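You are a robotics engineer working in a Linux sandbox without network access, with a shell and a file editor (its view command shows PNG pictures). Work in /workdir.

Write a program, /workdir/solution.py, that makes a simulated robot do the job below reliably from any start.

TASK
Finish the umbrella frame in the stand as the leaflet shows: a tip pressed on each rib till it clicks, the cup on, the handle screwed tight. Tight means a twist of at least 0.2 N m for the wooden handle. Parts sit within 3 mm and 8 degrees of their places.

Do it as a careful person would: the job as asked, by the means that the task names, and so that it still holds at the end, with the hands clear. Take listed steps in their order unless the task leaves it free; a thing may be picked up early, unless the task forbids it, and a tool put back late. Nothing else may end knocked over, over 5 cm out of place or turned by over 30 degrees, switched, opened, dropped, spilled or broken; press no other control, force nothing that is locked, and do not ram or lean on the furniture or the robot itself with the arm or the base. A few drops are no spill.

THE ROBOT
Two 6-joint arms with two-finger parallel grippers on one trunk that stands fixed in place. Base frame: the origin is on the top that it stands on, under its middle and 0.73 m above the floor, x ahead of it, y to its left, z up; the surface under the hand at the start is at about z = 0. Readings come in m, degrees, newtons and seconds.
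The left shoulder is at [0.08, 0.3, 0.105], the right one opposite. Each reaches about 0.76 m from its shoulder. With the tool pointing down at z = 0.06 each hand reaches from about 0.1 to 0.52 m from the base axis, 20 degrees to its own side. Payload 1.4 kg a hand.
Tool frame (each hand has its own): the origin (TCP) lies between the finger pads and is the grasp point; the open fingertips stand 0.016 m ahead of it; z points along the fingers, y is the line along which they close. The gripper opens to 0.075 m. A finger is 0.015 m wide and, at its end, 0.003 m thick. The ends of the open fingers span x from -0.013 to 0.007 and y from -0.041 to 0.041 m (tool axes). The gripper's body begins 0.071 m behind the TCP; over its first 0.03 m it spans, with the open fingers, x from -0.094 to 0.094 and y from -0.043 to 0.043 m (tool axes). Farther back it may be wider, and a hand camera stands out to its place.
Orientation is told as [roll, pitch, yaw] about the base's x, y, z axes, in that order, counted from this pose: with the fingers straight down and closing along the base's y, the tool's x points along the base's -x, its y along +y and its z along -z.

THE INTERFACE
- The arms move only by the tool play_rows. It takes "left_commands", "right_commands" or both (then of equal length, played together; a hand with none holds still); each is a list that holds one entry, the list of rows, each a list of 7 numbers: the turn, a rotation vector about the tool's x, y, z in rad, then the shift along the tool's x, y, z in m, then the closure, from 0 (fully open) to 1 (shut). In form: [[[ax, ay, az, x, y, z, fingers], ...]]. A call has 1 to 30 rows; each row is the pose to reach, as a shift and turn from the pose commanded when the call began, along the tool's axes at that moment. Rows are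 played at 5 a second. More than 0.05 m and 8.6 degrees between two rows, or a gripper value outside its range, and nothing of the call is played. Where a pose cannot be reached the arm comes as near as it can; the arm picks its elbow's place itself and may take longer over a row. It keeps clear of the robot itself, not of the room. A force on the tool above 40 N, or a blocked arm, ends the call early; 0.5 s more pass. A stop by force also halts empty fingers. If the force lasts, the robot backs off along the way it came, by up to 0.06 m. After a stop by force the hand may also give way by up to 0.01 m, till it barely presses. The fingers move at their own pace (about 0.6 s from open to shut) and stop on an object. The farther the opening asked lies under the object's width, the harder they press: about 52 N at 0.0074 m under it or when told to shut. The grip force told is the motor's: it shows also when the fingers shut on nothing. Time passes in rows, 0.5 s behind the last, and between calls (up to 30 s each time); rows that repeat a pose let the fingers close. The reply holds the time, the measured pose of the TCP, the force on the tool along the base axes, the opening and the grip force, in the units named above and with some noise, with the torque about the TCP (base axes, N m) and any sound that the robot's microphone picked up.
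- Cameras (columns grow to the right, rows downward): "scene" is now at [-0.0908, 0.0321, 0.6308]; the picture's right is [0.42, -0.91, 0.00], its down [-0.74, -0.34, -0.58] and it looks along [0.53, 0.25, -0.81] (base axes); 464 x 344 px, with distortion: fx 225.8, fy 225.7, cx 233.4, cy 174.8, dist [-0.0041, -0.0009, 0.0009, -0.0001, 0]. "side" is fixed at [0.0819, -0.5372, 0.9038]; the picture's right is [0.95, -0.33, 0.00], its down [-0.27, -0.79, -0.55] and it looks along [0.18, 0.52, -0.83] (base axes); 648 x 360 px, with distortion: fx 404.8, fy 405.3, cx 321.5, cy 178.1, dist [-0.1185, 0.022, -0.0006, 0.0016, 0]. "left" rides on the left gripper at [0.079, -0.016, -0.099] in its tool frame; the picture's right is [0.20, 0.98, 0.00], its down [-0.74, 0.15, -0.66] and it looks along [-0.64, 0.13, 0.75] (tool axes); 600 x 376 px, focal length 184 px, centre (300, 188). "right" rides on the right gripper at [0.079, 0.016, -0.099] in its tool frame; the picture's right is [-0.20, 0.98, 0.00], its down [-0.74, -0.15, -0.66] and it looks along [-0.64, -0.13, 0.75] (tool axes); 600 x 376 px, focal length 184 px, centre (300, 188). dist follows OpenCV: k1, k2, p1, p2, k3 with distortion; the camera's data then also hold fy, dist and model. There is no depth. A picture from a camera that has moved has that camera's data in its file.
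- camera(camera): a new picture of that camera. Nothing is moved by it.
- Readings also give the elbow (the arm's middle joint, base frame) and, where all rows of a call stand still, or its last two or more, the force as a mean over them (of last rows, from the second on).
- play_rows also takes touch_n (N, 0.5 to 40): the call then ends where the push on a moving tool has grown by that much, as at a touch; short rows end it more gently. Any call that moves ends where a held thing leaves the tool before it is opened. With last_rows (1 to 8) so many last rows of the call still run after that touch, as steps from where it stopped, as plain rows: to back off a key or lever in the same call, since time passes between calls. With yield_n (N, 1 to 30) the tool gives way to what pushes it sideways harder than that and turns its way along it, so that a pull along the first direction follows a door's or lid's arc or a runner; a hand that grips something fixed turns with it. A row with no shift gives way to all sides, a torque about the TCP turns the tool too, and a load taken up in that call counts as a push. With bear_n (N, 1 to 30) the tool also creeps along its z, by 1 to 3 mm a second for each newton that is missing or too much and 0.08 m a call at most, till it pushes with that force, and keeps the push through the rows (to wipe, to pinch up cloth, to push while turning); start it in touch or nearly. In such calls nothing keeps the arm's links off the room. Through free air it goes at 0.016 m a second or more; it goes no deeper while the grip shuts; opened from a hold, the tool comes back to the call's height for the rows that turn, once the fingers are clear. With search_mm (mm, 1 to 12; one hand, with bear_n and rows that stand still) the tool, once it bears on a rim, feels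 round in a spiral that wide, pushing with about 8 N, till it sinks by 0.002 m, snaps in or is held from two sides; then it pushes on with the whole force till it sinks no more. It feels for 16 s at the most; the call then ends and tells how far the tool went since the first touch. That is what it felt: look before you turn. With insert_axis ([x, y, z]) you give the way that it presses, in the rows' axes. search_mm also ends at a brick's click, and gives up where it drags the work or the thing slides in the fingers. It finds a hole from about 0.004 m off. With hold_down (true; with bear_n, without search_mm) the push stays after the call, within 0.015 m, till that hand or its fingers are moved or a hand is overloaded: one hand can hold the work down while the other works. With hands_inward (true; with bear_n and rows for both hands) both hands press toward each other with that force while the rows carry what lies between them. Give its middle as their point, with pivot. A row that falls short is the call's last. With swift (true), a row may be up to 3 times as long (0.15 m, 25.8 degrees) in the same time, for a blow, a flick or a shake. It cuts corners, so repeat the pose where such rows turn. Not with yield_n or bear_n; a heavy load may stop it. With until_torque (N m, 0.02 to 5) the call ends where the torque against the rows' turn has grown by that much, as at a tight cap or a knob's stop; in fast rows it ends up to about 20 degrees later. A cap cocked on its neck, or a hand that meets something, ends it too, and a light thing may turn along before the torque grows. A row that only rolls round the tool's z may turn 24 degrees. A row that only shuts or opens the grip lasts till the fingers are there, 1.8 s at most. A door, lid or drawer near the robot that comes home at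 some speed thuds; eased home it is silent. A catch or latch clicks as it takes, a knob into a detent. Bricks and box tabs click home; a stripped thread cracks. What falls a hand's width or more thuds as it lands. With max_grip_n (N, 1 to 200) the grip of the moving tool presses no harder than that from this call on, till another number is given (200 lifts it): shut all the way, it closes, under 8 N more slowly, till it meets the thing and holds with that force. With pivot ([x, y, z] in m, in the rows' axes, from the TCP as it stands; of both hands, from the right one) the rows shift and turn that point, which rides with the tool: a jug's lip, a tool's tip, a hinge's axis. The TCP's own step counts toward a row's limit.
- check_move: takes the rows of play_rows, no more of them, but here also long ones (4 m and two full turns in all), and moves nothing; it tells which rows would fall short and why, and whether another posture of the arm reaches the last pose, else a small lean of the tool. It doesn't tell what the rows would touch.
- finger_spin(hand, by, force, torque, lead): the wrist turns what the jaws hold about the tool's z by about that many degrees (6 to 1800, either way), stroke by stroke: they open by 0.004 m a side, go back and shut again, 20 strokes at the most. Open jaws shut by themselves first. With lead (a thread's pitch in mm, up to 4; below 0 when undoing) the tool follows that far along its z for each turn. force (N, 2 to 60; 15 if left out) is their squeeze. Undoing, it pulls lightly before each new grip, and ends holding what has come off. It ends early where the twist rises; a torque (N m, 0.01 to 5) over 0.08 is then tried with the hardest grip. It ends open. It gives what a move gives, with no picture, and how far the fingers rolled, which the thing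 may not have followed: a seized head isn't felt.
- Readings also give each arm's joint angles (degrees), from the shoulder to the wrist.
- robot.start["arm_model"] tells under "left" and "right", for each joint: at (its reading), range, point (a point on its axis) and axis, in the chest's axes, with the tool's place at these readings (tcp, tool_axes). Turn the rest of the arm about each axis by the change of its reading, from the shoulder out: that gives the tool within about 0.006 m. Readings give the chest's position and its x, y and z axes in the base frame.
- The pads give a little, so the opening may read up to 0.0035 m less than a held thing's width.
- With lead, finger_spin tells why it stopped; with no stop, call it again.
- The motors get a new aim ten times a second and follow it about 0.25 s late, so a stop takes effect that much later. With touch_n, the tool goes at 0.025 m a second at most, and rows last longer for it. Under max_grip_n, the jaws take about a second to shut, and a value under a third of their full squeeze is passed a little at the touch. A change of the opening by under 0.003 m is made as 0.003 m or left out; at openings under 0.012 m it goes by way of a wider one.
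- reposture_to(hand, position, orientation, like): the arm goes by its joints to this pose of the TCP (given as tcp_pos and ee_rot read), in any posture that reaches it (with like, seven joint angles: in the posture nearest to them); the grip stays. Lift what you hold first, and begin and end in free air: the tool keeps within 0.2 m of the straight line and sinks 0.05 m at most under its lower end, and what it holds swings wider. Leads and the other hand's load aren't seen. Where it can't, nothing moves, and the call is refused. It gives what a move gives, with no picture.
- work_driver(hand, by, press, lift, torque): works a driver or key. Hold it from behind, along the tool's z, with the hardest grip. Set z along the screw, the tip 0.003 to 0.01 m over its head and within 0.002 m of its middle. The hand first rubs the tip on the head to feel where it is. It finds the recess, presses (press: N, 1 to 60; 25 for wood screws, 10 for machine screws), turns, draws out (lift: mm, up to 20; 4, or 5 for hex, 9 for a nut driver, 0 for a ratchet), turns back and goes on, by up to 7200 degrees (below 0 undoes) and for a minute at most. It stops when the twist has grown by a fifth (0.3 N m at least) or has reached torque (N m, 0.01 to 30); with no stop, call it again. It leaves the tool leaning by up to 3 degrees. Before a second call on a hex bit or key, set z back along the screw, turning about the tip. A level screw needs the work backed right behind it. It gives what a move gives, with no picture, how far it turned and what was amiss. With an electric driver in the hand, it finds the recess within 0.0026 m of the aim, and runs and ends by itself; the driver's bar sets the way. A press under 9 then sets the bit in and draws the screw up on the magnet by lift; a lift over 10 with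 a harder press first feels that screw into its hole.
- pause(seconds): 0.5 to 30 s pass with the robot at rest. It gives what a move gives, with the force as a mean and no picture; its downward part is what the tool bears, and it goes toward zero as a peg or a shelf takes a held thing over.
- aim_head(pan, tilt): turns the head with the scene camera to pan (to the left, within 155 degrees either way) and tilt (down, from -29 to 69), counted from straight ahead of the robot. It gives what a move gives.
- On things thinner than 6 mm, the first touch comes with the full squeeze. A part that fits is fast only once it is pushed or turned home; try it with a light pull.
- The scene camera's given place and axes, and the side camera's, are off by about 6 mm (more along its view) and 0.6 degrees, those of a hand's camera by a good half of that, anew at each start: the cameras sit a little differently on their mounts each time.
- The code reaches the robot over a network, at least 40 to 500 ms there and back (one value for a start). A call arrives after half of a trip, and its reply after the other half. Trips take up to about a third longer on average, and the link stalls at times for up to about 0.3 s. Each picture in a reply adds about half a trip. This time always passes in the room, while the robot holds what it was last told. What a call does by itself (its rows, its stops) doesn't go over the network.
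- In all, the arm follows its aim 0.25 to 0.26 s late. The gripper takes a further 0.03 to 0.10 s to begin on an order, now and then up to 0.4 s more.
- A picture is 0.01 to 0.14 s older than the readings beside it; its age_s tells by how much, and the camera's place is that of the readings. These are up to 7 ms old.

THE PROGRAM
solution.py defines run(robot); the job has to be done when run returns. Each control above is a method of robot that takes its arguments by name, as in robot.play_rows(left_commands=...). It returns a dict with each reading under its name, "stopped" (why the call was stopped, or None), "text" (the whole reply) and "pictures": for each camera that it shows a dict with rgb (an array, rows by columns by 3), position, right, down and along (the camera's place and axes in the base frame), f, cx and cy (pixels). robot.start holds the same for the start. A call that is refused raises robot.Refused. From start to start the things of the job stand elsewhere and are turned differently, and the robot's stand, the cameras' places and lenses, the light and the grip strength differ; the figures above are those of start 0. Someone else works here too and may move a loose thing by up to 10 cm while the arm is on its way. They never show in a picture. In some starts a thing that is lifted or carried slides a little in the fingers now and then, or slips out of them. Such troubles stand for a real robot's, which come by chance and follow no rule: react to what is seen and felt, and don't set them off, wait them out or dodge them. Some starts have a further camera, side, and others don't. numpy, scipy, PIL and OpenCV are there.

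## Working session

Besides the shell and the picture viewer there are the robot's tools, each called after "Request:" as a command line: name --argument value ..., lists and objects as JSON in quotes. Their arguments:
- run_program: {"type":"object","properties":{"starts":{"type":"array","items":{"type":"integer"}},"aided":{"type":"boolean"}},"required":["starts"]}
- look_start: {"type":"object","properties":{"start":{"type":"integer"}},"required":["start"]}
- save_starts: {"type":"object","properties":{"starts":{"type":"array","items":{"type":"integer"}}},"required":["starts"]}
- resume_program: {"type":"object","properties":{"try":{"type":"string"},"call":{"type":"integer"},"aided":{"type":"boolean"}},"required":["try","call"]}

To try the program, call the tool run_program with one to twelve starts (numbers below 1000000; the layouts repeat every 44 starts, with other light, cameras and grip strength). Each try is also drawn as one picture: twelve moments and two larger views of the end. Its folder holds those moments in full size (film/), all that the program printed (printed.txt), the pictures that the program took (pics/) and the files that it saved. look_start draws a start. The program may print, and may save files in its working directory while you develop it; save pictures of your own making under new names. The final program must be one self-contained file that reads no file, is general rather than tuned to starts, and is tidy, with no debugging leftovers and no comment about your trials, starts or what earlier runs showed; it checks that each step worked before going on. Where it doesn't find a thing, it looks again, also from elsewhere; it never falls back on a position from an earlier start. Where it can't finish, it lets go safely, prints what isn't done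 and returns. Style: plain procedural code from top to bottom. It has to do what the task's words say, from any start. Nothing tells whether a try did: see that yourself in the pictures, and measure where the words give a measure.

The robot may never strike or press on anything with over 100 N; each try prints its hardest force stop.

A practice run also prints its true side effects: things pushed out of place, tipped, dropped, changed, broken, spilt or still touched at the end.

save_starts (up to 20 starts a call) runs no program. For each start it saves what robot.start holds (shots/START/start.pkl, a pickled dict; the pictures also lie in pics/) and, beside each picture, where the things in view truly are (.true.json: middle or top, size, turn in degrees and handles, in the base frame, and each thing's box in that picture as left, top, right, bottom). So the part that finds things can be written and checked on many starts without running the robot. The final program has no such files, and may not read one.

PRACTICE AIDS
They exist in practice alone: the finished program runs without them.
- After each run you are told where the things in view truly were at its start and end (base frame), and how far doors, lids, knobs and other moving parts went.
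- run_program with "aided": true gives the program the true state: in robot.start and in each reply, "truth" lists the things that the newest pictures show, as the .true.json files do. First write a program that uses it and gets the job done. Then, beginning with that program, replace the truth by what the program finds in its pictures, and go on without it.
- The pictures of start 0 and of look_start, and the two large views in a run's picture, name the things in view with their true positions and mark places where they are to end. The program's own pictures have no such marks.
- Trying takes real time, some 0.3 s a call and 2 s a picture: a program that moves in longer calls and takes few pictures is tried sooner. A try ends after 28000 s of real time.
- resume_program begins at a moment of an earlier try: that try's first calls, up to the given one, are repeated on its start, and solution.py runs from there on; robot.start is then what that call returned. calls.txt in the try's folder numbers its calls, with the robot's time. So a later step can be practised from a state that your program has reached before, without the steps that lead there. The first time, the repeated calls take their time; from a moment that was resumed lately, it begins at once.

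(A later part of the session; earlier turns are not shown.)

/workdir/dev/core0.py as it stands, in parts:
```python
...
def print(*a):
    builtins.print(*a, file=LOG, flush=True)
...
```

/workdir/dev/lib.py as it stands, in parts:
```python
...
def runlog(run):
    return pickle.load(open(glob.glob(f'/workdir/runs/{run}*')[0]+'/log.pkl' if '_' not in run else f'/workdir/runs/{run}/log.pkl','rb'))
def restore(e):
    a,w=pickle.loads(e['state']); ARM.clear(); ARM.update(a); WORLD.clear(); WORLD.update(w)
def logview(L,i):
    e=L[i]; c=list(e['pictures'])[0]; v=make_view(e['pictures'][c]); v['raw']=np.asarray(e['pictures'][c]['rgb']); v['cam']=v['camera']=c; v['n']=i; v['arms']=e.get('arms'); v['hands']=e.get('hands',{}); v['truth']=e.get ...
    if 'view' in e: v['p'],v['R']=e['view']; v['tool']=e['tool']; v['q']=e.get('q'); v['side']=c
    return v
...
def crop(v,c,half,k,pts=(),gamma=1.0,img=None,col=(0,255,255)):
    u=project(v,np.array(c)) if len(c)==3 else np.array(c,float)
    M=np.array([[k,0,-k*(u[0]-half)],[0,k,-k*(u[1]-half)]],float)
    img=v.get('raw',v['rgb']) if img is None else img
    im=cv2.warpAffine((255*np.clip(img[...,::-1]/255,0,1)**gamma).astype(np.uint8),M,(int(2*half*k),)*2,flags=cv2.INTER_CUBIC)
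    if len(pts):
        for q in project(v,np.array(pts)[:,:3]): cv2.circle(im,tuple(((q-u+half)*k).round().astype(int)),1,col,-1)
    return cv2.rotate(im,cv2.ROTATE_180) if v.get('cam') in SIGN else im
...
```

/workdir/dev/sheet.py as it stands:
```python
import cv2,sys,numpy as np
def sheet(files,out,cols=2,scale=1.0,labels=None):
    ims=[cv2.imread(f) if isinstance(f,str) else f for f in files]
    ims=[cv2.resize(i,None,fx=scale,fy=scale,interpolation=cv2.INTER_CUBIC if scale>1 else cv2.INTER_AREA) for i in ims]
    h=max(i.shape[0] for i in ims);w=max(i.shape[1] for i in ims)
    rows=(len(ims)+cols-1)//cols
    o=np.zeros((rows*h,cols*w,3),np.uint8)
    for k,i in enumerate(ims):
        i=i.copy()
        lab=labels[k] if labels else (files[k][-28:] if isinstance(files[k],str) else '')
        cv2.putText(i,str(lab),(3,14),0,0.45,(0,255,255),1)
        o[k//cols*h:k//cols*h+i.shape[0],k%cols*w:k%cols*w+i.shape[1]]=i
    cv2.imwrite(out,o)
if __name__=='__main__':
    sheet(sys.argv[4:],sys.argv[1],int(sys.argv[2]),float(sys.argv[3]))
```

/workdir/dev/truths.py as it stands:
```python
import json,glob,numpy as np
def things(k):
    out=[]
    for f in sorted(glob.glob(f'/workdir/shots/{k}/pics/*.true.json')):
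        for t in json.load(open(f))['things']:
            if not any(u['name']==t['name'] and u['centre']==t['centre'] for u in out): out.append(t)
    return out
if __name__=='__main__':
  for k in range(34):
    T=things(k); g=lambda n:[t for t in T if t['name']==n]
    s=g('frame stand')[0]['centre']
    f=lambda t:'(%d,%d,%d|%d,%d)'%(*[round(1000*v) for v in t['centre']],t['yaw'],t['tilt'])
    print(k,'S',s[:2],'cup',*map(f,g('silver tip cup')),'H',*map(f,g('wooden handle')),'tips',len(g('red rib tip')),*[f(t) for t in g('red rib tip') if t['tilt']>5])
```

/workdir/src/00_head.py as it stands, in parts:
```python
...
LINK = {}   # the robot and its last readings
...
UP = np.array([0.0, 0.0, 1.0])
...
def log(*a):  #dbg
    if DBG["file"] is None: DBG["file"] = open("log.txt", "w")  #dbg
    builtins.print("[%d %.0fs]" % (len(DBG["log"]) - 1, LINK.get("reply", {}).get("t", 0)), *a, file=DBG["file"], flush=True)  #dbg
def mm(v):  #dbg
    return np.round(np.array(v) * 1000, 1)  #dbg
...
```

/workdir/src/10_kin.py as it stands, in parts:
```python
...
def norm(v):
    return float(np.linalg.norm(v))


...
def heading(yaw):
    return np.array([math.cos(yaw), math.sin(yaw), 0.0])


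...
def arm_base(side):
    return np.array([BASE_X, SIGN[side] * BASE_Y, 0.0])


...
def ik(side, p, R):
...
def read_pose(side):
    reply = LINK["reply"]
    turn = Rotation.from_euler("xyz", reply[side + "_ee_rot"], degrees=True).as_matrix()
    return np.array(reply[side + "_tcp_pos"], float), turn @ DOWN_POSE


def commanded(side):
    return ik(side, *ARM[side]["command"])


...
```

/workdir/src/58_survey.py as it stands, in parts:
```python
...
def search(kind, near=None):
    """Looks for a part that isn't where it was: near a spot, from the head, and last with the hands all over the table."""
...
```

View /workdir/dev/a.png

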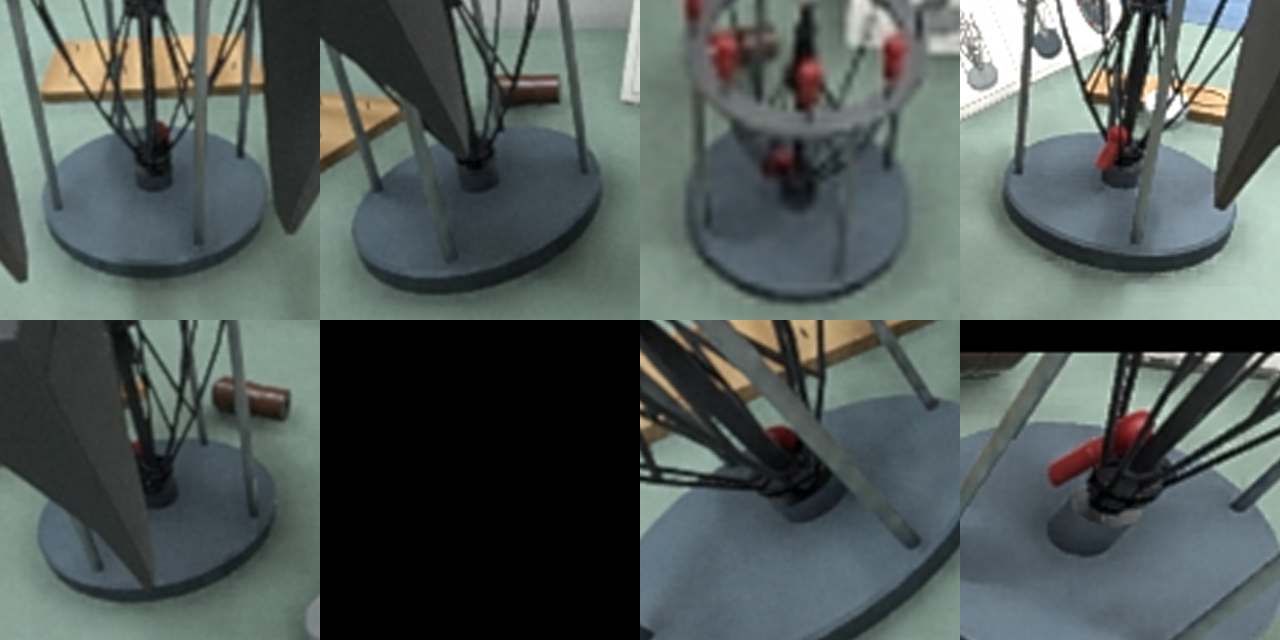

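```bash
cd /workdir && cat > dev/g1.py <<'E'
import sys,re,pickle,glob,numpy as np
for d in sys.argv[1:]:
    L=pickle.load(open(d+'/log.pkl','rb')); cd=[]; first=False
    for line in open(d+'/log.txt'):
        if 'PICK' in line:
            w=line.replace('[',' ').replace(']',' ').split(); kind=w[3]; pos=np.array([float(x) for x in w[4:7]]); side='left' if ' left ' in line else 'right'; lean=re.search(r'lean (-?\d+)',line).group(1); cd=[]; first=True
        if 'come down' in line and 'True' in line:
            w=line.replace('[',' ').replace(']',' ').replace(',',' ').split(); cd.append('%s/%s'%(w[7],w[10]))
        if '  held ' in line and first:
            first=False; i=int(line[1:].split()[0]); g=[e[side+'_grip_width'] for e in L[i-4:i] if side+'_grip_width' in e][-1]
            it=re.search(r'in tool \[(.*?)\]',line).group(1).split()
            if kind=='tip' and pos[2]<20: print(d[5:],i,'reach %d lean %s'%(np.hypot(pos[0]-60,pos[1]-(300 if side=='left' else -300)),lean),'x %s z %s'%(it[0],it[2]),'w %.1f'%(g*1000),' '.join(cd))
E
python3 dev/g1.py runs/034_start{2,30,32} runs/035_*
```

```text
034_start2 255 reach 459 lean 82 x -0.3 z 12.9 w 9.7 6.3/10.8
034_start2 309 reach 397 lean 92 x -0.3 z 14. w 9.7 -0.1/8.1
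034_start2 378 reach 390 lean 62 x -1.8 z 12.6 w 9.7 0.7/7.0
034_start2 474 reach 471 lean 75 x -2.7 z 12.9 w 9.7 6.4/8.6 1.4/5.7
034_start30 243 reach 409 lean 62 x -3.3 z 12.1 w 9.7 1.8/7.9
034_start30 314 reach 214 lean -62 x -0.4 z 8.6 w 9.7 1.9/15.4
034_start30 361 reach 525 lean -62 x 1.5 z 12.1 w 9.7 1.1/9.1
034_start30 429 reach 527 lean -62 x 0.9 z 11.9 w 9.7 3.1/10.7
034_start32 258 reach 407 lean 92 x -0.7 z 9. w 9.6 1.4/7.9
034_start32 307 reach 263 lean 62 x -1.1 z 10.2 w 9.6 4./16.6
034_start32 369 reach 363 lean 82 x -2.4 z 12.3 w 9.6 2.4/6.3
034_start32 431 reach 261 lean 67 x -3.4 z 16. w 9.4 5.5/14.6 -0.1/7.8
034_start32 543 reach 196 lean 62 x -4.6 z 10.9 w 9.8 4.5/11.0
035_start1 260 reach 305 lean 82 x 0.6 z 11.6 w 9.6 -0.3/10.4
035_start1 366 reach 206 lean 72 x -1.5 z 10.3 w 9.6 2.2/15.1
035_start1 428 reach 191 lean 82 x 1.2 z 6.4 w 9.6 1.2/10.5
035_start10 237 reach 509 lean 72 x -2.9 z 14.3 w 9.6 2./7.1
035_start10 296 reach 312 lean 85 x -1.8 z 13.2 w 9.6 1.7/9.8
035_start10 387 reach 144 lean 82 x -0.2 z 10.7 w 9.6 1.4/13.0
035_start10 463 reach 164 lean 72 x -2. z 12.3 w 9.6 3.6/14.9
035_start14 269 reach 286 lean 92 x 0.8 z 8.7 w 9.7 0.6/9.3
035_start14 316 reach 516 lean -51 x -0.4 z 10.5 w 9.7 2.8/10.6
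035_start14 364 reach 451 lean 102 x 0. z 10.3 w 9.7 -0.1/6.3
035_start14 416 reach 636 lean 72 x -1.4 z 17.5 w 9.4 6.2/11.1 2.5/1.7
035_start15 206 reach 491 lean 92 x 3.9 z 14.5 w 9.6 4.7/3.7
035_start15 296 reach 252 lean 72 x -2.9 z 15.7 w 9.4 2.6/8.3
035_start15 356 reach 384 lean 92 x -1.2 z 12.4 w 9.6 0.6/10.1
035_start15 429 reach 260 lean 72 x -1.4 z 11.7 w 9.8 3.6/10.4
035_start15 507 reach 249 lean 72 x -1.9 z 6.7 w 9.8 1.7/9.7
035_start25 310 reach 228 lean 82 x -0.3 z 11.2 w 9.6 -1.3/8.7
035_start25 366 reach 297 lean 82 x -1.4 z 9.5 w 9.6 -0.4/6.9 -0.4/7.1
035_start3 258 reach 419 lean 92 x 0. z 11.4 w 9.6 3.3/9.6
035_start3 325 reach 578 lean 72 x -2. z 16.1 w 9.3 3.7/6.4 1.6/6.6
035_start3 404 reach 269 lean 82 x -0.2 z 9.6 w 9.6 3.9/11.8
035_start3 468 reach 573 lean 61 x -3.4 z 14.4 w 9.6 1.6/4.4
035_start3 540 reach 185 lean 62 x -3.5 z 10.7 w 9.8 3.9/14.5
035_start7 277 reach 441 lean 102 x 4.5 z 7.5 w 9.6 3.7/9.5 2.2/10.0
035_start7 419 reach 343 lean 82 x -2.8 z 5. w 9.6 -0.2/7.4
035_start7 475 reach 253 lean 62 x -1.3 z 10.5 w 9.6 4.5/7.7
035_start7 520 reach 377 lean 79 x -2.5 z 12.5 w 9.6 1.4/7.2
035_start7 598 reach 283 lean 82 x -0.2 z 9.5 w 9.6 3.2/11.3
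035_start8 239 reach 508 lean 82 x -2. z 13.4 w 9.8 0.9/8.8
035_start8 291 reach 399 lean 92 x 1.4 z 13.4 w 9.8 2./6.3
035_start8 347 reach 564 lean 92 x 4.1 z 15.4 w 9.8 12.5/5.5 0.6/7.4
035_start8 531 reach 378 lean 72 x 0.9 z 10. w 9.8 5./8.0
```

```bash
cd /workdir && export P="PICK|===|LOST|SEARCH|SET DOWN|NOT CAUGHT|NO WAY|NUDGE|Trace|Error|REFUSED|STOP|BACK|PLAN|CHECK"; W=150 dev/sm 035 25 380 700 | head -70; echo; W=150 dev/sm 035 1 440 | head -40
```

```text
[399 610s] CHECK 21 left hand row 5, 6, 7, 8, 9, 10, 11, 12, 13, 14, 15, 16, 17, 18, 19, 20, 21 (row 5: the arm would meet the robot's body; short by 
[403 618s] STOP None ["left hand out of reach, approached as far as the arm can: row 8 (row 8: the arm would meet the robot's body; short by 0.004 m a
[409 625s] === MOUNTED tip 2
[409 625s] PLAN tip [108. 155. 5.] yaw 144 tilt 87 s0.77 f0.00 err [-0.8 0.6 0.2] 85 right value 0.47
[413 633s] STOP None ['left hand out of reach, approached as far as the arm can: row 2 (row 2: joint 4 at its end; short by 0.006 m and 1.0 degrees)']
[413 633s] NO WAY right [ 85.237 38.7515 63.8967 66.6928 116.852 70.1278]
[414 633s] CHECK 13 left hand row 1, 2, 3, 4, 5, 6, 7, 8, 9, 10 (row 1: joint 4 at its end; short by 0.012 m and 2.0 degrees; another posture of the a
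[415 633s] CHECK 13 left hand row 1, 2, 3, 4, 5, 6, 7, 8, 9, 10 (row 1: joint 4 at its end; short by 0.012 m and 2.0 degrees; another posture of the a
[416 633s] CHECK 13 left hand row 1, 2, 3, 4, 5, 6, 7, 8, 9, 10, 11 (row 1: joint 4 at its end; short by 0.017 m and 3.0 degrees; another posture of t
[417 633s] CHECK 14 left hand row 1, 2, 3, 4, 5, 6, 7, 8, 9, 10, 11, 12 (row 1: joint 4 at its end; short by 0.012 m and 2.0 degrees; another posture 
[417 633s] NO WAY right [ 85.237 38.7515 63.8967 66.6928 116.852 70.1278]
[418 633s] CHECK 13 left hand row 1, 2, 3, 4, 5, 6, 7, 8, 9, 10 (row 1: joint 4 at its end; short by 0.012 m and 2.0 degrees; another posture of the a
[419 633s] CHECK 13 left hand row 1, 2, 3, 4, 5, 6, 7, 8, 9, 10 (row 1: joint 4 at its end; short by 0.012 m and 2.0 degrees; another posture of the a
[420 633s] CHECK 15 left hand row 1, 2, 3, 4, 5, 6, 7, 8, 9, 10, 11, 12, 13 (row 1: joint 4 at its end; short by 0.012 m and 2.0 degrees; another post
[421 633s] CHECK 14 left hand row 1, 2, 3, 4, 5, 6, 7, 8, 9, 10, 11, 12 (row 1: joint 4 at its end; short by 0.012 m and 2.0 degrees; another posture 
[421 633s] NO WAY right [ 85.237 38.7515 63.8967 66.6928 116.852 70.1278]
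[422 633s] CHECK 13 left hand row 1, 2, 3, 4, 5, 6, 7, 8, 9, 10 (row 1: joint 4 at its end; short by 0.012 m and 2.0 degrees; another posture of the a
[423 633s] CHECK 13 left hand row 1, 2, 3, 4, 5, 6, 7, 8, 9, 10 (row 1: joint 4 at its end; short by 0.012 m and 2.0 degrees; another posture of the a
[424 633s] CHECK 13 left hand row 1, 2, 3, 4, 5, 6, 7, 8, 9, 10, 11 (row 1: joint 4 at its end; short by 0.012 m and 2.0 degrees; another posture of t
[425 633s] CHECK 13 left hand row 1, 2, 3, 4, 5, 6, 7, 8, 9, 10, 11 (row 1: joint 4 at its end; short by 0.012 m and 2.0 degrees; another posture of t
[425 633s] NO WAY right [ 85.237 38.7515 63.8967 66.6928 116.852 70.1278]
[426 633s] CHECK 13 left hand row 1, 2, 3, 4, 5, 6, 7, 8, 9, 10 (row 1: joint 4 at its end; short by 0.012 m and 2.0 degrees; another posture of the a
[427 633s] CHECK 13 left hand row 1, 2, 3, 4, 5, 6, 7, 8, 9, 10 (row 1: joint 4 at its end; short by 0.012 m and 2.0 degrees; another posture of the a
[428 633s] CHECK 14 left hand row 1, 2, 3, 4, 5, 6, 7, 8, 9, 10, 11, 12 (row 1: joint 4 at its end; short by 0.017 m and 3.0 degrees; another posture 
[429 633s] CHECK 13 left hand row 1, 2, 3, 4, 5, 6, 7, 8, 9, 10, 11 (row 1: joint 4 at its end; short by 0.017 m and 3.0 degrees; another posture of t
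[429 633s] NO WAY right [ 84.9463 34.4646 71.6648 53.2968 110.5178 45.7126]
[430 633s] CHECK 13 left hand row 1, 2, 3, 4, 5, 6, 7, 8, 9, 10 (row 1: joint 4 at its end; short by 0.012 m and 2.0 degrees; another posture of the a
[431 633s] CHECK 13 left hand row 1, 2, 3, 4, 5, 6, 7, 8, 9, 10 (row 1: joint 4 at its end; short by 0.012 m and 2.0 degrees; another posture of the a
[432 633s] CHECK 13 left hand row 1, 2, 3, 4, 5, 6, 7, 8, 9, 10, 11 (row 1: joint 4 at its end; short by 0.017 m and 3.0 degrees; another posture of t
[433 633s] CHECK 13 left hand row 1, 2, 3, 4, 5, 6, 7, 8, 9, 10, 11 (row 1: joint 4 at its end; short by 0.017 m and 3.0 degrees; another posture of t
[433 633s] NO WAY right [ 84.9463 34.4646 71.6648 53.2968 110.5178 45.7126]
[434 633s] CHECK 13 left hand row 1, 2, 3, 4, 5, 6, 7, 8, 9, 10 (row 1: joint 4 at its end; short by 0.012 m and 2.0 degrees; another posture of the a
[435 633s] CHECK 13 left hand row 1, 2, 3, 4, 5, 6, 7, 8, 9, 10 (row 1: joint 4 at its end; short by 0.012 m and 2.0 degrees; another posture of the a
[436 633s] CHECK 13 left hand row 1, 2, 3, 4, 5, 6, 7, 8, 9, 10, 11 (row 1: joint 4 at its end; short by 0.012 m and 2.0 degrees; another posture of t
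[437 633s] CHECK 14 left hand row 1, 2, 3, 4, 5, 6, 7, 8, 9, 10, 11, 12 (row 1: joint 4 at its end; short by 0.012 m and 2.0 degrees; another posture 
[437 633s] NO WAY right [ 84.9463 34.4646 71.6648 53.2968 110.5178 45.7126]
[438 633s] CHECK 13 left hand row 1, 2, 3, 4, 5, 6, 7, 8, 9, 10 (row 1: joint 4 at its end; short by 0.012 m and 2.0 degrees; another posture of the a
[439 633s] CHECK 13 left hand row 1, 2, 3, 4, 5, 6, 7, 8, 9, 10 (row 1: joint 4 at its end; short by 0.012 m and 2.0 degrees; another posture of the a
[440 633s] CHECK 14 left hand row 1, 2, 3, 4, 5, 6, 7, 8, 9, 10, 11, 12 (row 1: joint 4 at its end; short by 0.012 m and 2.0 degrees; another posture 
[441 633s] CHECK 15 left hand row 1, 2, 3, 4, 5, 6, 7, 8, 9, 10, 11, 12 (row 1: joint 4 at its end; short by 0.012 m and 2.0 degrees; another posture 
[441 633s] NO WAY right [ 84.9463 34.4646 71.6648 53.2968 110.5178 45.7126]
[442 633s] CHECK 13 left hand row 1, 2, 3, 4, 5, 6, 7, 8, 9, 10 (row 1: joint 4 at its end; short by 0.012 m and 2.0 degrees; another posture of the a
[443 633s] CHECK 13 left hand row 1, 2, 3, 4, 5, 6, 7, 8, 9, 10 (row 1: joint 4 at its end; short by 0.012 m and 2.0 degrees; another posture of the a
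[444 633s] CHECK 14 left hand row 1, 2, 3, 4, 5, 6, 7, 8, 9, 10, 11, 12 (row 1: joint 4 at its end; short by 0.012 m and 2.0 degrees; another posture 
[445 633s] CHECK 15 left hand row 1, 2, 3, 4, 5, 6, 7, 8, 9, 10, 11, 12, 13 (row 1: joint 4 at its end; short by 0.012 m and 2.0 degrees; another post
[445 633s] NO WAY right [83.9612 31.3667 77.5391 42.4017 90.0424 2.6405]
[446 633s] CHECK 13 left hand row 1, 2, 3, 4, 5, 6, 7, 8, 9, 10 (row 1: joint 4 at its end; short by 0.012 m and 2.0 degrees; another posture of the a
[447 633s] CHECK 13 left hand row 1, 2, 3, 4, 5, 6, 7, 8, 9, 10 (row 1: joint 4 at its end; short by 0.012 m and 2.0 degrees; another posture of the a
[448 633s] CHECK 14 left hand row 1, 2, 3, 4, 5, 6, 7, 8, 9, 10, 11, 12 (row 1: joint 4 at its end; short by 0.017 m and 3.0 degrees; another posture 
[449 633s] CHECK 14 left hand row 1, 2, 3, 4, 5, 6, 7, 8, 9, 10, 11 (row 1: joint 4 at its end; short by 0.012 m and 2.0 degrees; another posture of t
[449 633s] NO WAY right [83.9612 31.3667 77.5391 42.4017 90.0424 2.6405]
[450 633s] CHECK 13 left hand row 1, 2, 3, 4, 5, 6, 7, 8, 9, 10 (row 1: joint 4 at its end; short by 0.012 m and 2.0 degrees; another posture of the a
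[451 633s] CHECK 13 left hand row 1, 2, 3, 4, 5, 6, 7, 8, 9, 10 (row 1: joint 4 at its end; short by 0.012 m and 2.0 degrees; another posture of the a
[452 633s] CHECK 15 left hand row 1, 2, 3, 4, 5, 6, 7, 8, 9, 10, 11, 12 (row 1: joint 4 at its end; short by 0.012 m and 2.0 degrees; another posture 
[453 633s] CHECK 15 left hand row 1, 2, 3, 4, 5, 6, 7, 8, 9, 10, 11, 12, 13 (row 1: joint 4 at its end; short by 0.017 m and 3.0 degrees; another post
[453 633s] NO WAY right [83.9612 31.3667 77.5391 42.4017 90.0424 2.6405]
[454 633s] CHECK 13 left hand row 1, 2, 3, 4, 5, 6, 7, 8, 9, 10 (row 1: joint 4 at its end; short by 0.012 m and 2.0 degrees; another posture of the a
[455 633s] CHECK 13 left hand row 1, 2, 3, 4, 5, 6, 7, 8, 9, 10 (row 1: joint 4 at its end; short by 0.012 m and 2.0 degrees; another posture of the a
[456 633s] CHECK 14 left hand row 1, 2, 3, 4, 5, 6, 7, 8, 9, 10, 11, 12 (row 1: joint 4 at its end; short by 0.017 m and 3.0 degrees; another posture 
[457 633s] CHECK 14 left hand row 1, 2, 3, 4, 5, 6, 7, 8, 9, 10, 11 (row 1: joint 4 at its end; short by 0.012 m and 2.0 degrees; another posture of t
[457 633s] NO WAY right [83.9612 31.3667 77.5391 42.4017 90.0424 2.6405]
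[458 633s] CHECK 13 left hand row 1, 2, 3, 4, 5, 6, 7, 8, 9, 10 (row 1: joint 4 at its end; short by 0.012 m and 2.0 degrees; another posture of the a
[459 633s] CHECK 13 left hand row 1, 2, 3, 4, 5, 6, 7, 8, 9, 10 (row 1: joint 4 at its end; short by 0.012 m and 2.0 degrees; another posture of the a
[460 633s] CHECK 15 left hand row 1, 2, 3, 4, 5, 6, 7, 8, 9, 10, 11, 12 (row 1: joint 4 at its end; short by 0.012 m and 2.0 degrees; another posture 
[461 633s] CHECK 13 left hand row 1, 2, 3, 4, 5, 6, 7, 8, 9, 10, 11 (row 1: joint 4 at its end; short by 0.012 m and 2.0 degrees; another posture of t
[461 633s] NO WAY right [ 83.4299 32.142 76.0516 45.1587 79.0467 -18.2027]
[462 633s] CHECK 13 left hand row 1, 2, 3, 4, 5, 6, 7, 8, 9, 10 (row 1: joint 4 at its end; short by 0.012 m and 2.0 degrees; another posture of the a
[463 633s] CHECK 13 left hand row 1, 2, 3, 4, 5, 6, 7, 8, 9, 10 (row 1: joint 4 at its end; short by 0.012 m and 2.0 degrees; another posture of the a
[464 633s] CHECK 13 left hand row 1, 2, 3, 4, 5, 6, 7, 8, 9, 10, 11 (row 1: joint 4 at its end; short by 0.017 m and 3.0 degrees; another posture of t
[465 633s] CHECK 14 left hand row 1, 2, 3, 4, 5, 6, 7, 8, 9, 10, 11 (row 1: joint 4 at its end; short by 0.017 m and 3.0 degrees; another posture of t

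[469 952s] === MOUNTED tip 3
[469 952s] PLAN tip [110. 273. 5.] yaw -90 tilt 87 s0.73 f0.00 err [-1.2 1.9 0.3] 85 None value 0.00
[475 964s] CHECK 10 right hand row 9, 10 (row 9: the arm would meet the other arm; short by 0.022 m and 4.0 degrees; no clear posture reaches the last
[476 964s] CHECK 8 right hand row 7, 8 (row 7: the arm would meet the other arm; short by 0.014 m and 2.0 degrees; no clear posture reaches the last p
[479 968s] PLAN tip [108. 280. 5.] yaw -91 tilt 86 s0.79 f0.37 err [-3.5 9.6 0.2] 85 None value 0.00
[483 975s] CHECK 9 right hand row 8, 9 (row 8: the arm would meet the other arm; short by 0.019 m and 1.0 degrees; no clear posture reaches the last p
[484 975s] CHECK 10 right hand row 9, 10 (row 9: the arm would meet the robot's body; short by 0.03 m and 3.0 degrees; no clear posture reaches the la
[487 980s] PLAN tip [106. 281. 5.] yaw -90 tilt 86 s0.75 f0.42 err [-5. 10.1 0.2] 85 None value 0.00
[491 988s] CHECK 14 right hand row 12, 13, 14 (row 12: the arm would meet the robot's body; short by 0.004 m and 1.0 degrees; no clear posture reaches
[492 988s] CHECK 10 right hand row 9, 10 (row 9: the arm would meet the other arm; short by 0.015 m and 2.0 degrees; no clear posture reaches the last
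[495 992s] PLAN tip [107. 280. 5.] yaw -91 tilt 86 s0.78 f0.40 err [-4.7 9.3 0.2] 85 None value 0.00
[496 992s] CHECK 9 right hand row 7, 8, 9 (row 7: the arm would meet the other arm; short by 0.007 m and 1.0 degrees; no clear posture reaches the las
[500 999s] CHECK 13 right hand row 12, 13 (row 12: the arm would meet the robot's body; short by 0.027 m and 4.0 degrees; no clear posture reaches the
[503 1003s] NUDGE tip [109. 282. 5.] yaw -90 tilt 86 s0.81 f0.41 err [-2.8 11.1 0.2] 85 right -0.48 [ -0. -50. 0.]
[503 1003s] NO WAY right [75.3999 52.1396 60.0052 31.0082 74.7969 65.7299]
[503 1003s] NO WAY right [75.3999 52.1396 60.0052 31.0082 74.7969 65.7299]
[504 1003s] CHECK 18 right hand row 14, 15, 16, 17, 18 (row 14: the arm would meet the other arm; short by 0.023 m and 8.0 degrees; another posture of
[505 1003s] CHECK 20 right hand row 14, 15, 16, 17, 18, 19, 20 (row 14: the arm would meet the other arm; short by 0.007 m and 3.0 degrees; another po
[505 1003s] NUDGE tip [109. 282. 5.] yaw -90 tilt 86 s0.81 f0.41 err [-2.8 11.1 0.2] 85 right -1.09 [ 0. 50. 0.]
[506 1003s] CHECK 19 right hand row 16, 17, 19 (row 16: the arm would meet the other arm; short by 0.018 m and 5.0 degrees; another posture of the arm
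[507 1003s] CHECK 24 right hand row 24 (row 24: the arm would meet the other arm; short by 0.034 m and 0.0 degrees; another posture of the arm reaches
[508 1003s] CHECK 22 right hand row 19, 22 (row 19: the arm would meet the other arm; short by 0.014 m and 2.0 degrees; another posture of the arm rea
[509 1003s] CHECK 19 right hand row 16, 17, 19 (row 16: the arm would meet the other arm; short by 0.018 m and 7.0 degrees; another posture of the arm
[509 1003s] PLAN tip [109. 282. 5.] yaw -90 tilt 86 s0.81 f0.41 err [-2.8 11.1 0.2] 85 None value 0.00
[510 1003s] CHECK 9 right hand row 7, 8, 9 (row 7: the arm would meet the other arm; short by 0.007 m and 1.0 degrees; no clear posture reaches the la
[514 1015s] CHECK 12 right hand row 11, 12 (row 11: the arm would meet the robot's body; short by 0.025 m and 2.0 degrees; no clear posture reaches th
[517 1020s] PLAN tip [105. 280. 5.] yaw -97 tilt 86 s0.53 f0.34 err [-6.1 9.2 0.3] 85 None value 0.00
[521 1028s] CHECK 12 right hand row 11, 12 (row 11: the arm would meet the other arm; short by 0.025 m and 5.0 degrees; no clear posture reaches the l
[522 1028s] CHECK 9 right hand row 8, 9 (row 8: the arm would meet the other arm; short by 0.028 m and 2.0 degrees; no clear posture reaches the last 
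[525 1033s] PLAN tip [107. 280. 5.] yaw -90 tilt 86 s0.79 f0.40 err [-4.4 9.4 0.2] 85 None value 0.00
[529 1041s] CHECK 9 right hand row 8, 9 (row 8: the arm would meet the other arm; short by 0.021 m and 4.0 degrees; no clear posture reaches the last 
[530 1041s] CHECK 9 right hand row 7, 8, 9 (row 7: the arm would meet the other arm; short by 0.007 m and 1.0 degrees; no clear posture reaches the la
[533 1045s] PLAN tip [106. 281. 5.] yaw -90 tilt 86 s0.72 f0.43 err [-5. 10.6 0.2] 85 None value 0.00
[535 1053s] STOP None ['right hand out of reach, approached as far as the arm can: row 9 (row 9: the arm would meet the other arm; short by 0.004 m an
[539 1056s] CHECK 11 right hand row 10, 11 (row 10: the arm would meet the other arm; short by 0.027 m and 4.0 degrees; no clear posture reaches the l
[540 1056s] CHECK 14 right hand row 13, 14 (row 13: the arm would meet the robot's body; short by 0.022 m and 3.0 degrees; no clear posture reaches th
[543 1061s] NUDGE tip [110. 279. 5.] yaw -89 tilt 86 s0.70 f0.40 err [-1.8 8.3 0.2] 85 left -0.46 [ -0. -50. 0.]
[546 1073s] CHECK 20 left hand row 16, 17, 18, 19, 20 (row 16: the arm would meet the robot's body; short by 0.009 m and 2.0 degrees; another posture 
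[547 1073s] CHECK 20 left hand row 16, 17, 18, 19, 20 (row 16: the arm would meet the robot's body; short by 0.009 m and 2.0 degrees; another posture 
[548 1073s] CHECK 21 left hand row 17, 18, 19, 20, 21 (row 17: the arm would meet the robot's body; short by 0.01 m and 3.0 degrees; another posture o
```

```bash
cd /workdir && python3 - <<'E'
exec(open('/workdir/dev/lib.py').read())
L=runlog('035_start25')
for i in range(396,414):
    e=L[i]
    if e['tag']!='move': continue
    restore(e); LINK['reply']=e
    print(i,np.degrees(commanded('left')).round(1),np.degrees(commanded('left')-ik('left',*read_pose('left'))).round(1),e['left_wrist_force'],[l[40:170] for l in e['text'].split('\n') if 'reach' in l])
print(L[403]['text'][:600])
print(L[0]['arm_model']['left'] if 'arm_model' in L[0] else '')
E
awk '{n=substr($1,2)+0} n>=372 && n<=413' runs/035_start25/log.txt | grep -v -E "refine|locate|settle" | cut -c1-170
```

```text
396 [ 21.7 -46.9 153.1  -1.7  41.3   2.6] [ 0.3  0.1  0.3  1.9  1.1 -0.6] [-1.0, -3.6, 0.7] []
400 [ 21.3 -47.1 152.8  -3.7  40.2   3.3] [-0.   0.   0.1  0.1  0.3 -0.1] [-1.3, -2.4, 0.5] []
402 [ 21.3 -47.1 152.8  -3.7  40.2   3.3] [ 0.  -0.   0.1  0.2  0.4 -0.1] [-1.8, -1.4, -0.3] []
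403 [ 22.  -42.9 161.9  24.9  45.9   1.3] [ 0.6  4.   8.1 26.4  4.4 -1.1] [-0.5, -4.0, 21.1] ["r as the arm can: row 8 (row 8: the arm would meet the robot's body; short by 0.004 m and 1.0 degrees)"]
404 [ 21.3 -46.9 153.7  -1.6  41.5   2.5] [-1.   1.9  0.3  0.6 -1.2  1.5] [-2.4, -4.4, -2.4] []
405 [ 22.5 -48.9 153.4  -2.3  42.8   0.9] [-1.   0.2 -0.   0.1 -0.8  2.2] [0.2, -3.8, -4.6] []
406 [ 22.5 -48.9 153.4  -2.3  42.8   0.9] [-0.9  1.1  0.1  1.6 -3.3  3.2] [-0.5, -0.2, -2.1] []
407 [ 23.6 -49.2 145.7   3.4  46.1  -2.3] [-1.7  2.2 -0.1  3.2 -4.9  3.3] [0.9, 1.2, -1.6] []
411 [-55.6 -37.8  83.9  61.4  90.9   0.1] [47.6  3.  -2.  -0.6 44.2  4.3] [1.3, 1.7, -3.0] []
413 [-54.  -37.8  84.   59.   90.9   0.1] [ 89.   -5.7   5.2 -23.8  79.   27.8] [1.2, 1.3, -2.5] ['r as the arm can: row 2 (row 2: joint 4 at its end (1 is at the shoulder); short by 0.006 m and 1.0 degrees)']
t: 618.5
left_tcp_pos: [0.2408, 0.0938, 0.1808]
left_ee_rot: [-53.8, -72.7, -15.9]
left_wrist_force: [-0.5, -4.0, 21.1]
left_moment: [-0.3, -0.02, 0.0]
left_grip_width: 0.0096
left_grasp_force: 52.2
left_joint angles: [21.5, -46.9, 0.0, 153.8, -1.5, 41.6, 2.5]
left_elbow: [-0.101, 0.3629, 0.285]
left hand out of reach, approached as far as the arm can: row 8 (row 8: the arm would meet the robot's body; short by 0.004 m and 1.0 degrees)
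right_tcp_pos: [0.1795, -0.472, 0.4168]
right_ee_rot: [-0.3, -74.1, -54.5]
right_wrist_force: [-1.0, -1.1, 0.0]
right_moment: [0.06, 0.01, -0.01]
right_grip_wid
{'at': [0.6, 25.15, 0.0, 75.97, 79.3, 89.33, 0.81], 'range': [[-148.0, 173.0], [-88.0, 118.0], [0.0, 0.0], [2.0, 175.0], [-88.0, 88.0], [2.0, 178.0], [-118.0, 118.0]], 'point': [[0.06, 0.3, -0.0409], [0.08, 0.2998, 0.0], [0.08, 0.2998, 0.0], [0.1922, 0.2986, 0.239], [0.4442, 0.296, 0.2506], [0.4831, 0.2956, 0.1763], [0.4434, 0.2956, 0.1413]], 'axis': [[0.0, 0.0, -1.0], [0.0104, 0.9999, 0.0], [0.0, 0.0, 0.0], [0.0104, 0.9999, 0.0], [0.0104, 0.9999, 0.0], [0.9999, -0.0104, -0.0074], [0.0076, 0.0116, 0.9999]], 'slides': [False, False, False, False, False, False, False], 'tcp': [0.3984, 0.2939, 0.0107], 'tool_axes': [[-1.0, -0.0037, 0.0076], [-0.0038, 0.9999, -0.0116], [-0.0076, -0.0116, -0.9999]]}
[374 581s]    held [1.6 0.6 5.9] [ 0.0107 -0.0011  0.9999] [0.51 0.6 ] in tool [-2.3 -0.3  9.2] 83 | true [-0.2 -0.4  1.4] 3
[377 584s]    held [-0.1  0.3  3.9] [0.0055 0.0029 1.    ] [0.53 0.6 ] in tool [-2.   0.1  9.1] 83 | true [-0.  -0.7  1.4] 3
[380 589s]       bear 4 0.0 [  1.3  -0.2 180.7] [-0.01, -2.56, 0.96] 0.0096 | true [ 1.1  0.2 -1.8] 2
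[381 590s]       bear 8 0.0 [  1.7   0.7 179.1] [0.96, -4.18, 5.41] 0.0096 | true [ 1.6  0.1 -2.4] 3
[383 590s]    held [ 0.2  0.5 -2.6] [-0.0034  0.0136  0.9999] [0.49 0.55] in tool [-5.  -2.1  8.5] 82 | true [ 0.1 -0.3  1.9] 4
[385 593s]       bear 18 0 [ -1.4   0.8 174.3] [-0.58, -3.71, 15.94] 0.0096 | true [-0.9  0.2 -3.2] 5
[388 594s]    held [-0.1  0.3 -6.1] [0.0372 0.0052 0.9993] [0.61 0.35] in tool [-2.6 -0.8 10.1] 83 | true [ 0.4 -0.6  1.4] 5
[390 600s]       bear 20 4 [ -1.8   1.2 169.4] [0.49, -3.78, 17.41] 0.0096 | true [-0.6 -0.1 -8.2] 5
[393 602s]    held [-0.   0.2 -6.5] [0.0032 0.0378 0.9993] [0.53 0.54] in tool [-3.  -1.   9.1] 81 | true [ 0.  -0.3  1. ] 5
[395 608s]       bear 24 5 [ -1.7   1.9 168.3] [1.31, -4.25, 19.84] 0.0096 | true [-0.1  0.8 -8.2] 5
[398 610s]    held [ 0.   0.2 -7. ] [0.0124 0.0365 0.9993] [0.5  0.53] in tool [-3.4 -1.9  9.3] 81 | true [ 0.2 -0.3  1.5] 5
[399 610s]    CHECK 21 left hand would fall short: row 5, 6, 7, 8, 9, 10, 11, 12, 13, 14, 15, 16, 17, 18, 19, 20, 21 (row 5: the arm would meet the robot's body; short by
[403 618s]    HEARD snap
[403 618s]    STOP None ["left hand out of reach, approached as far as the arm can: row 8 (row 8: the arm would meet the robot's body; short by 0.004 m and 1.0 degrees)"]
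[403 618s]       bear 29 6 [ -0.7   4.1 163.8] None 0.0096 | true [ 0.2  1.5 -7.7] 5
[409 625s]    sits left tip 2 [ 0.  -0.2  0.3] [0.49] | true [ 0.2 -0.1  0.8] 1
[409 625s] === MOUNTED tip 2
[409 625s] PLAN tip [108. 155.   5.] yaw 144 tilt 87 score 0.77 fit 0.00 err [-0.8  0.6  0.2] 85 right value 0.47
[413 633s]    STOP None ['left hand out of reach, approached as far as the arm can: row 2 (row 2: joint 4 at its end (1 is at the shoulder); short by 0.006 m and 1.0 degr
[413 633s]    NO WAY right [ 85.237   38.7515  63.8967  66.6928 116.852   70.1278]
```

```bash
cd /workdir && python3 - <<'E'
exec(open('/workdir/dev/lib.py').read())
L=runlog('035_start1')
idx=[i for i in range(469,560) if L[i]['tag'].startswith('picture')]; print(idx)
ims=[]
for i in idx[:6]:
    v=logview(L,i); c=np.array([0.09,0.28,0.04]); d=norm(c-v['p']); print(i,v['cam'],mm(v['p']))
    half=int(0.13/d*v['f'][0])
    pts=[(0.096,y,z) for y in np.arange(0.2,0.4,0.01) for z in (0,0.012)]+[arm_base('left')+0.04*heading(a)+UP*z for a in np.arange(0,6.28,0.3) for z in (0.012,0.06)]
    ims.append(cv2.resize(crop(v,c,half,210/half,pts),(420,420)))
cv2.imwrite('dev/a.png',np.vstack([np.hstack(ims[:3]),np.hstack(ims[3:6])]))
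last=None
for i in range(460,len(L)):
    for t in L[i].get('truth',[]):
        if 'rib tip' in t['name'] and t['centre'][2]<0.1 and t['centre']!=last: last=t['centre']; print(i,L[i]['tag'],last)
E
```

```text
[469, 474, 479, 482, 487, 490, 495, 499, 503, 513, 517, 520, 525, 528, 533, 538, 543]
469 right [ 73.6 -54.8 222.5]
474 right [157.4  73.5 123.1]
479 right [154.5  75.4 175.3]
482 right [150.6  80.1 128.6]
487 right [156.3  81.1 177.6]
490 right [155.1  81.1 176.8]
460 move [0.108, 0.273, 0.005]
559 move [0.107, 0.279, 0.005]
561 move [0.103, 0.295, 0.005]
```

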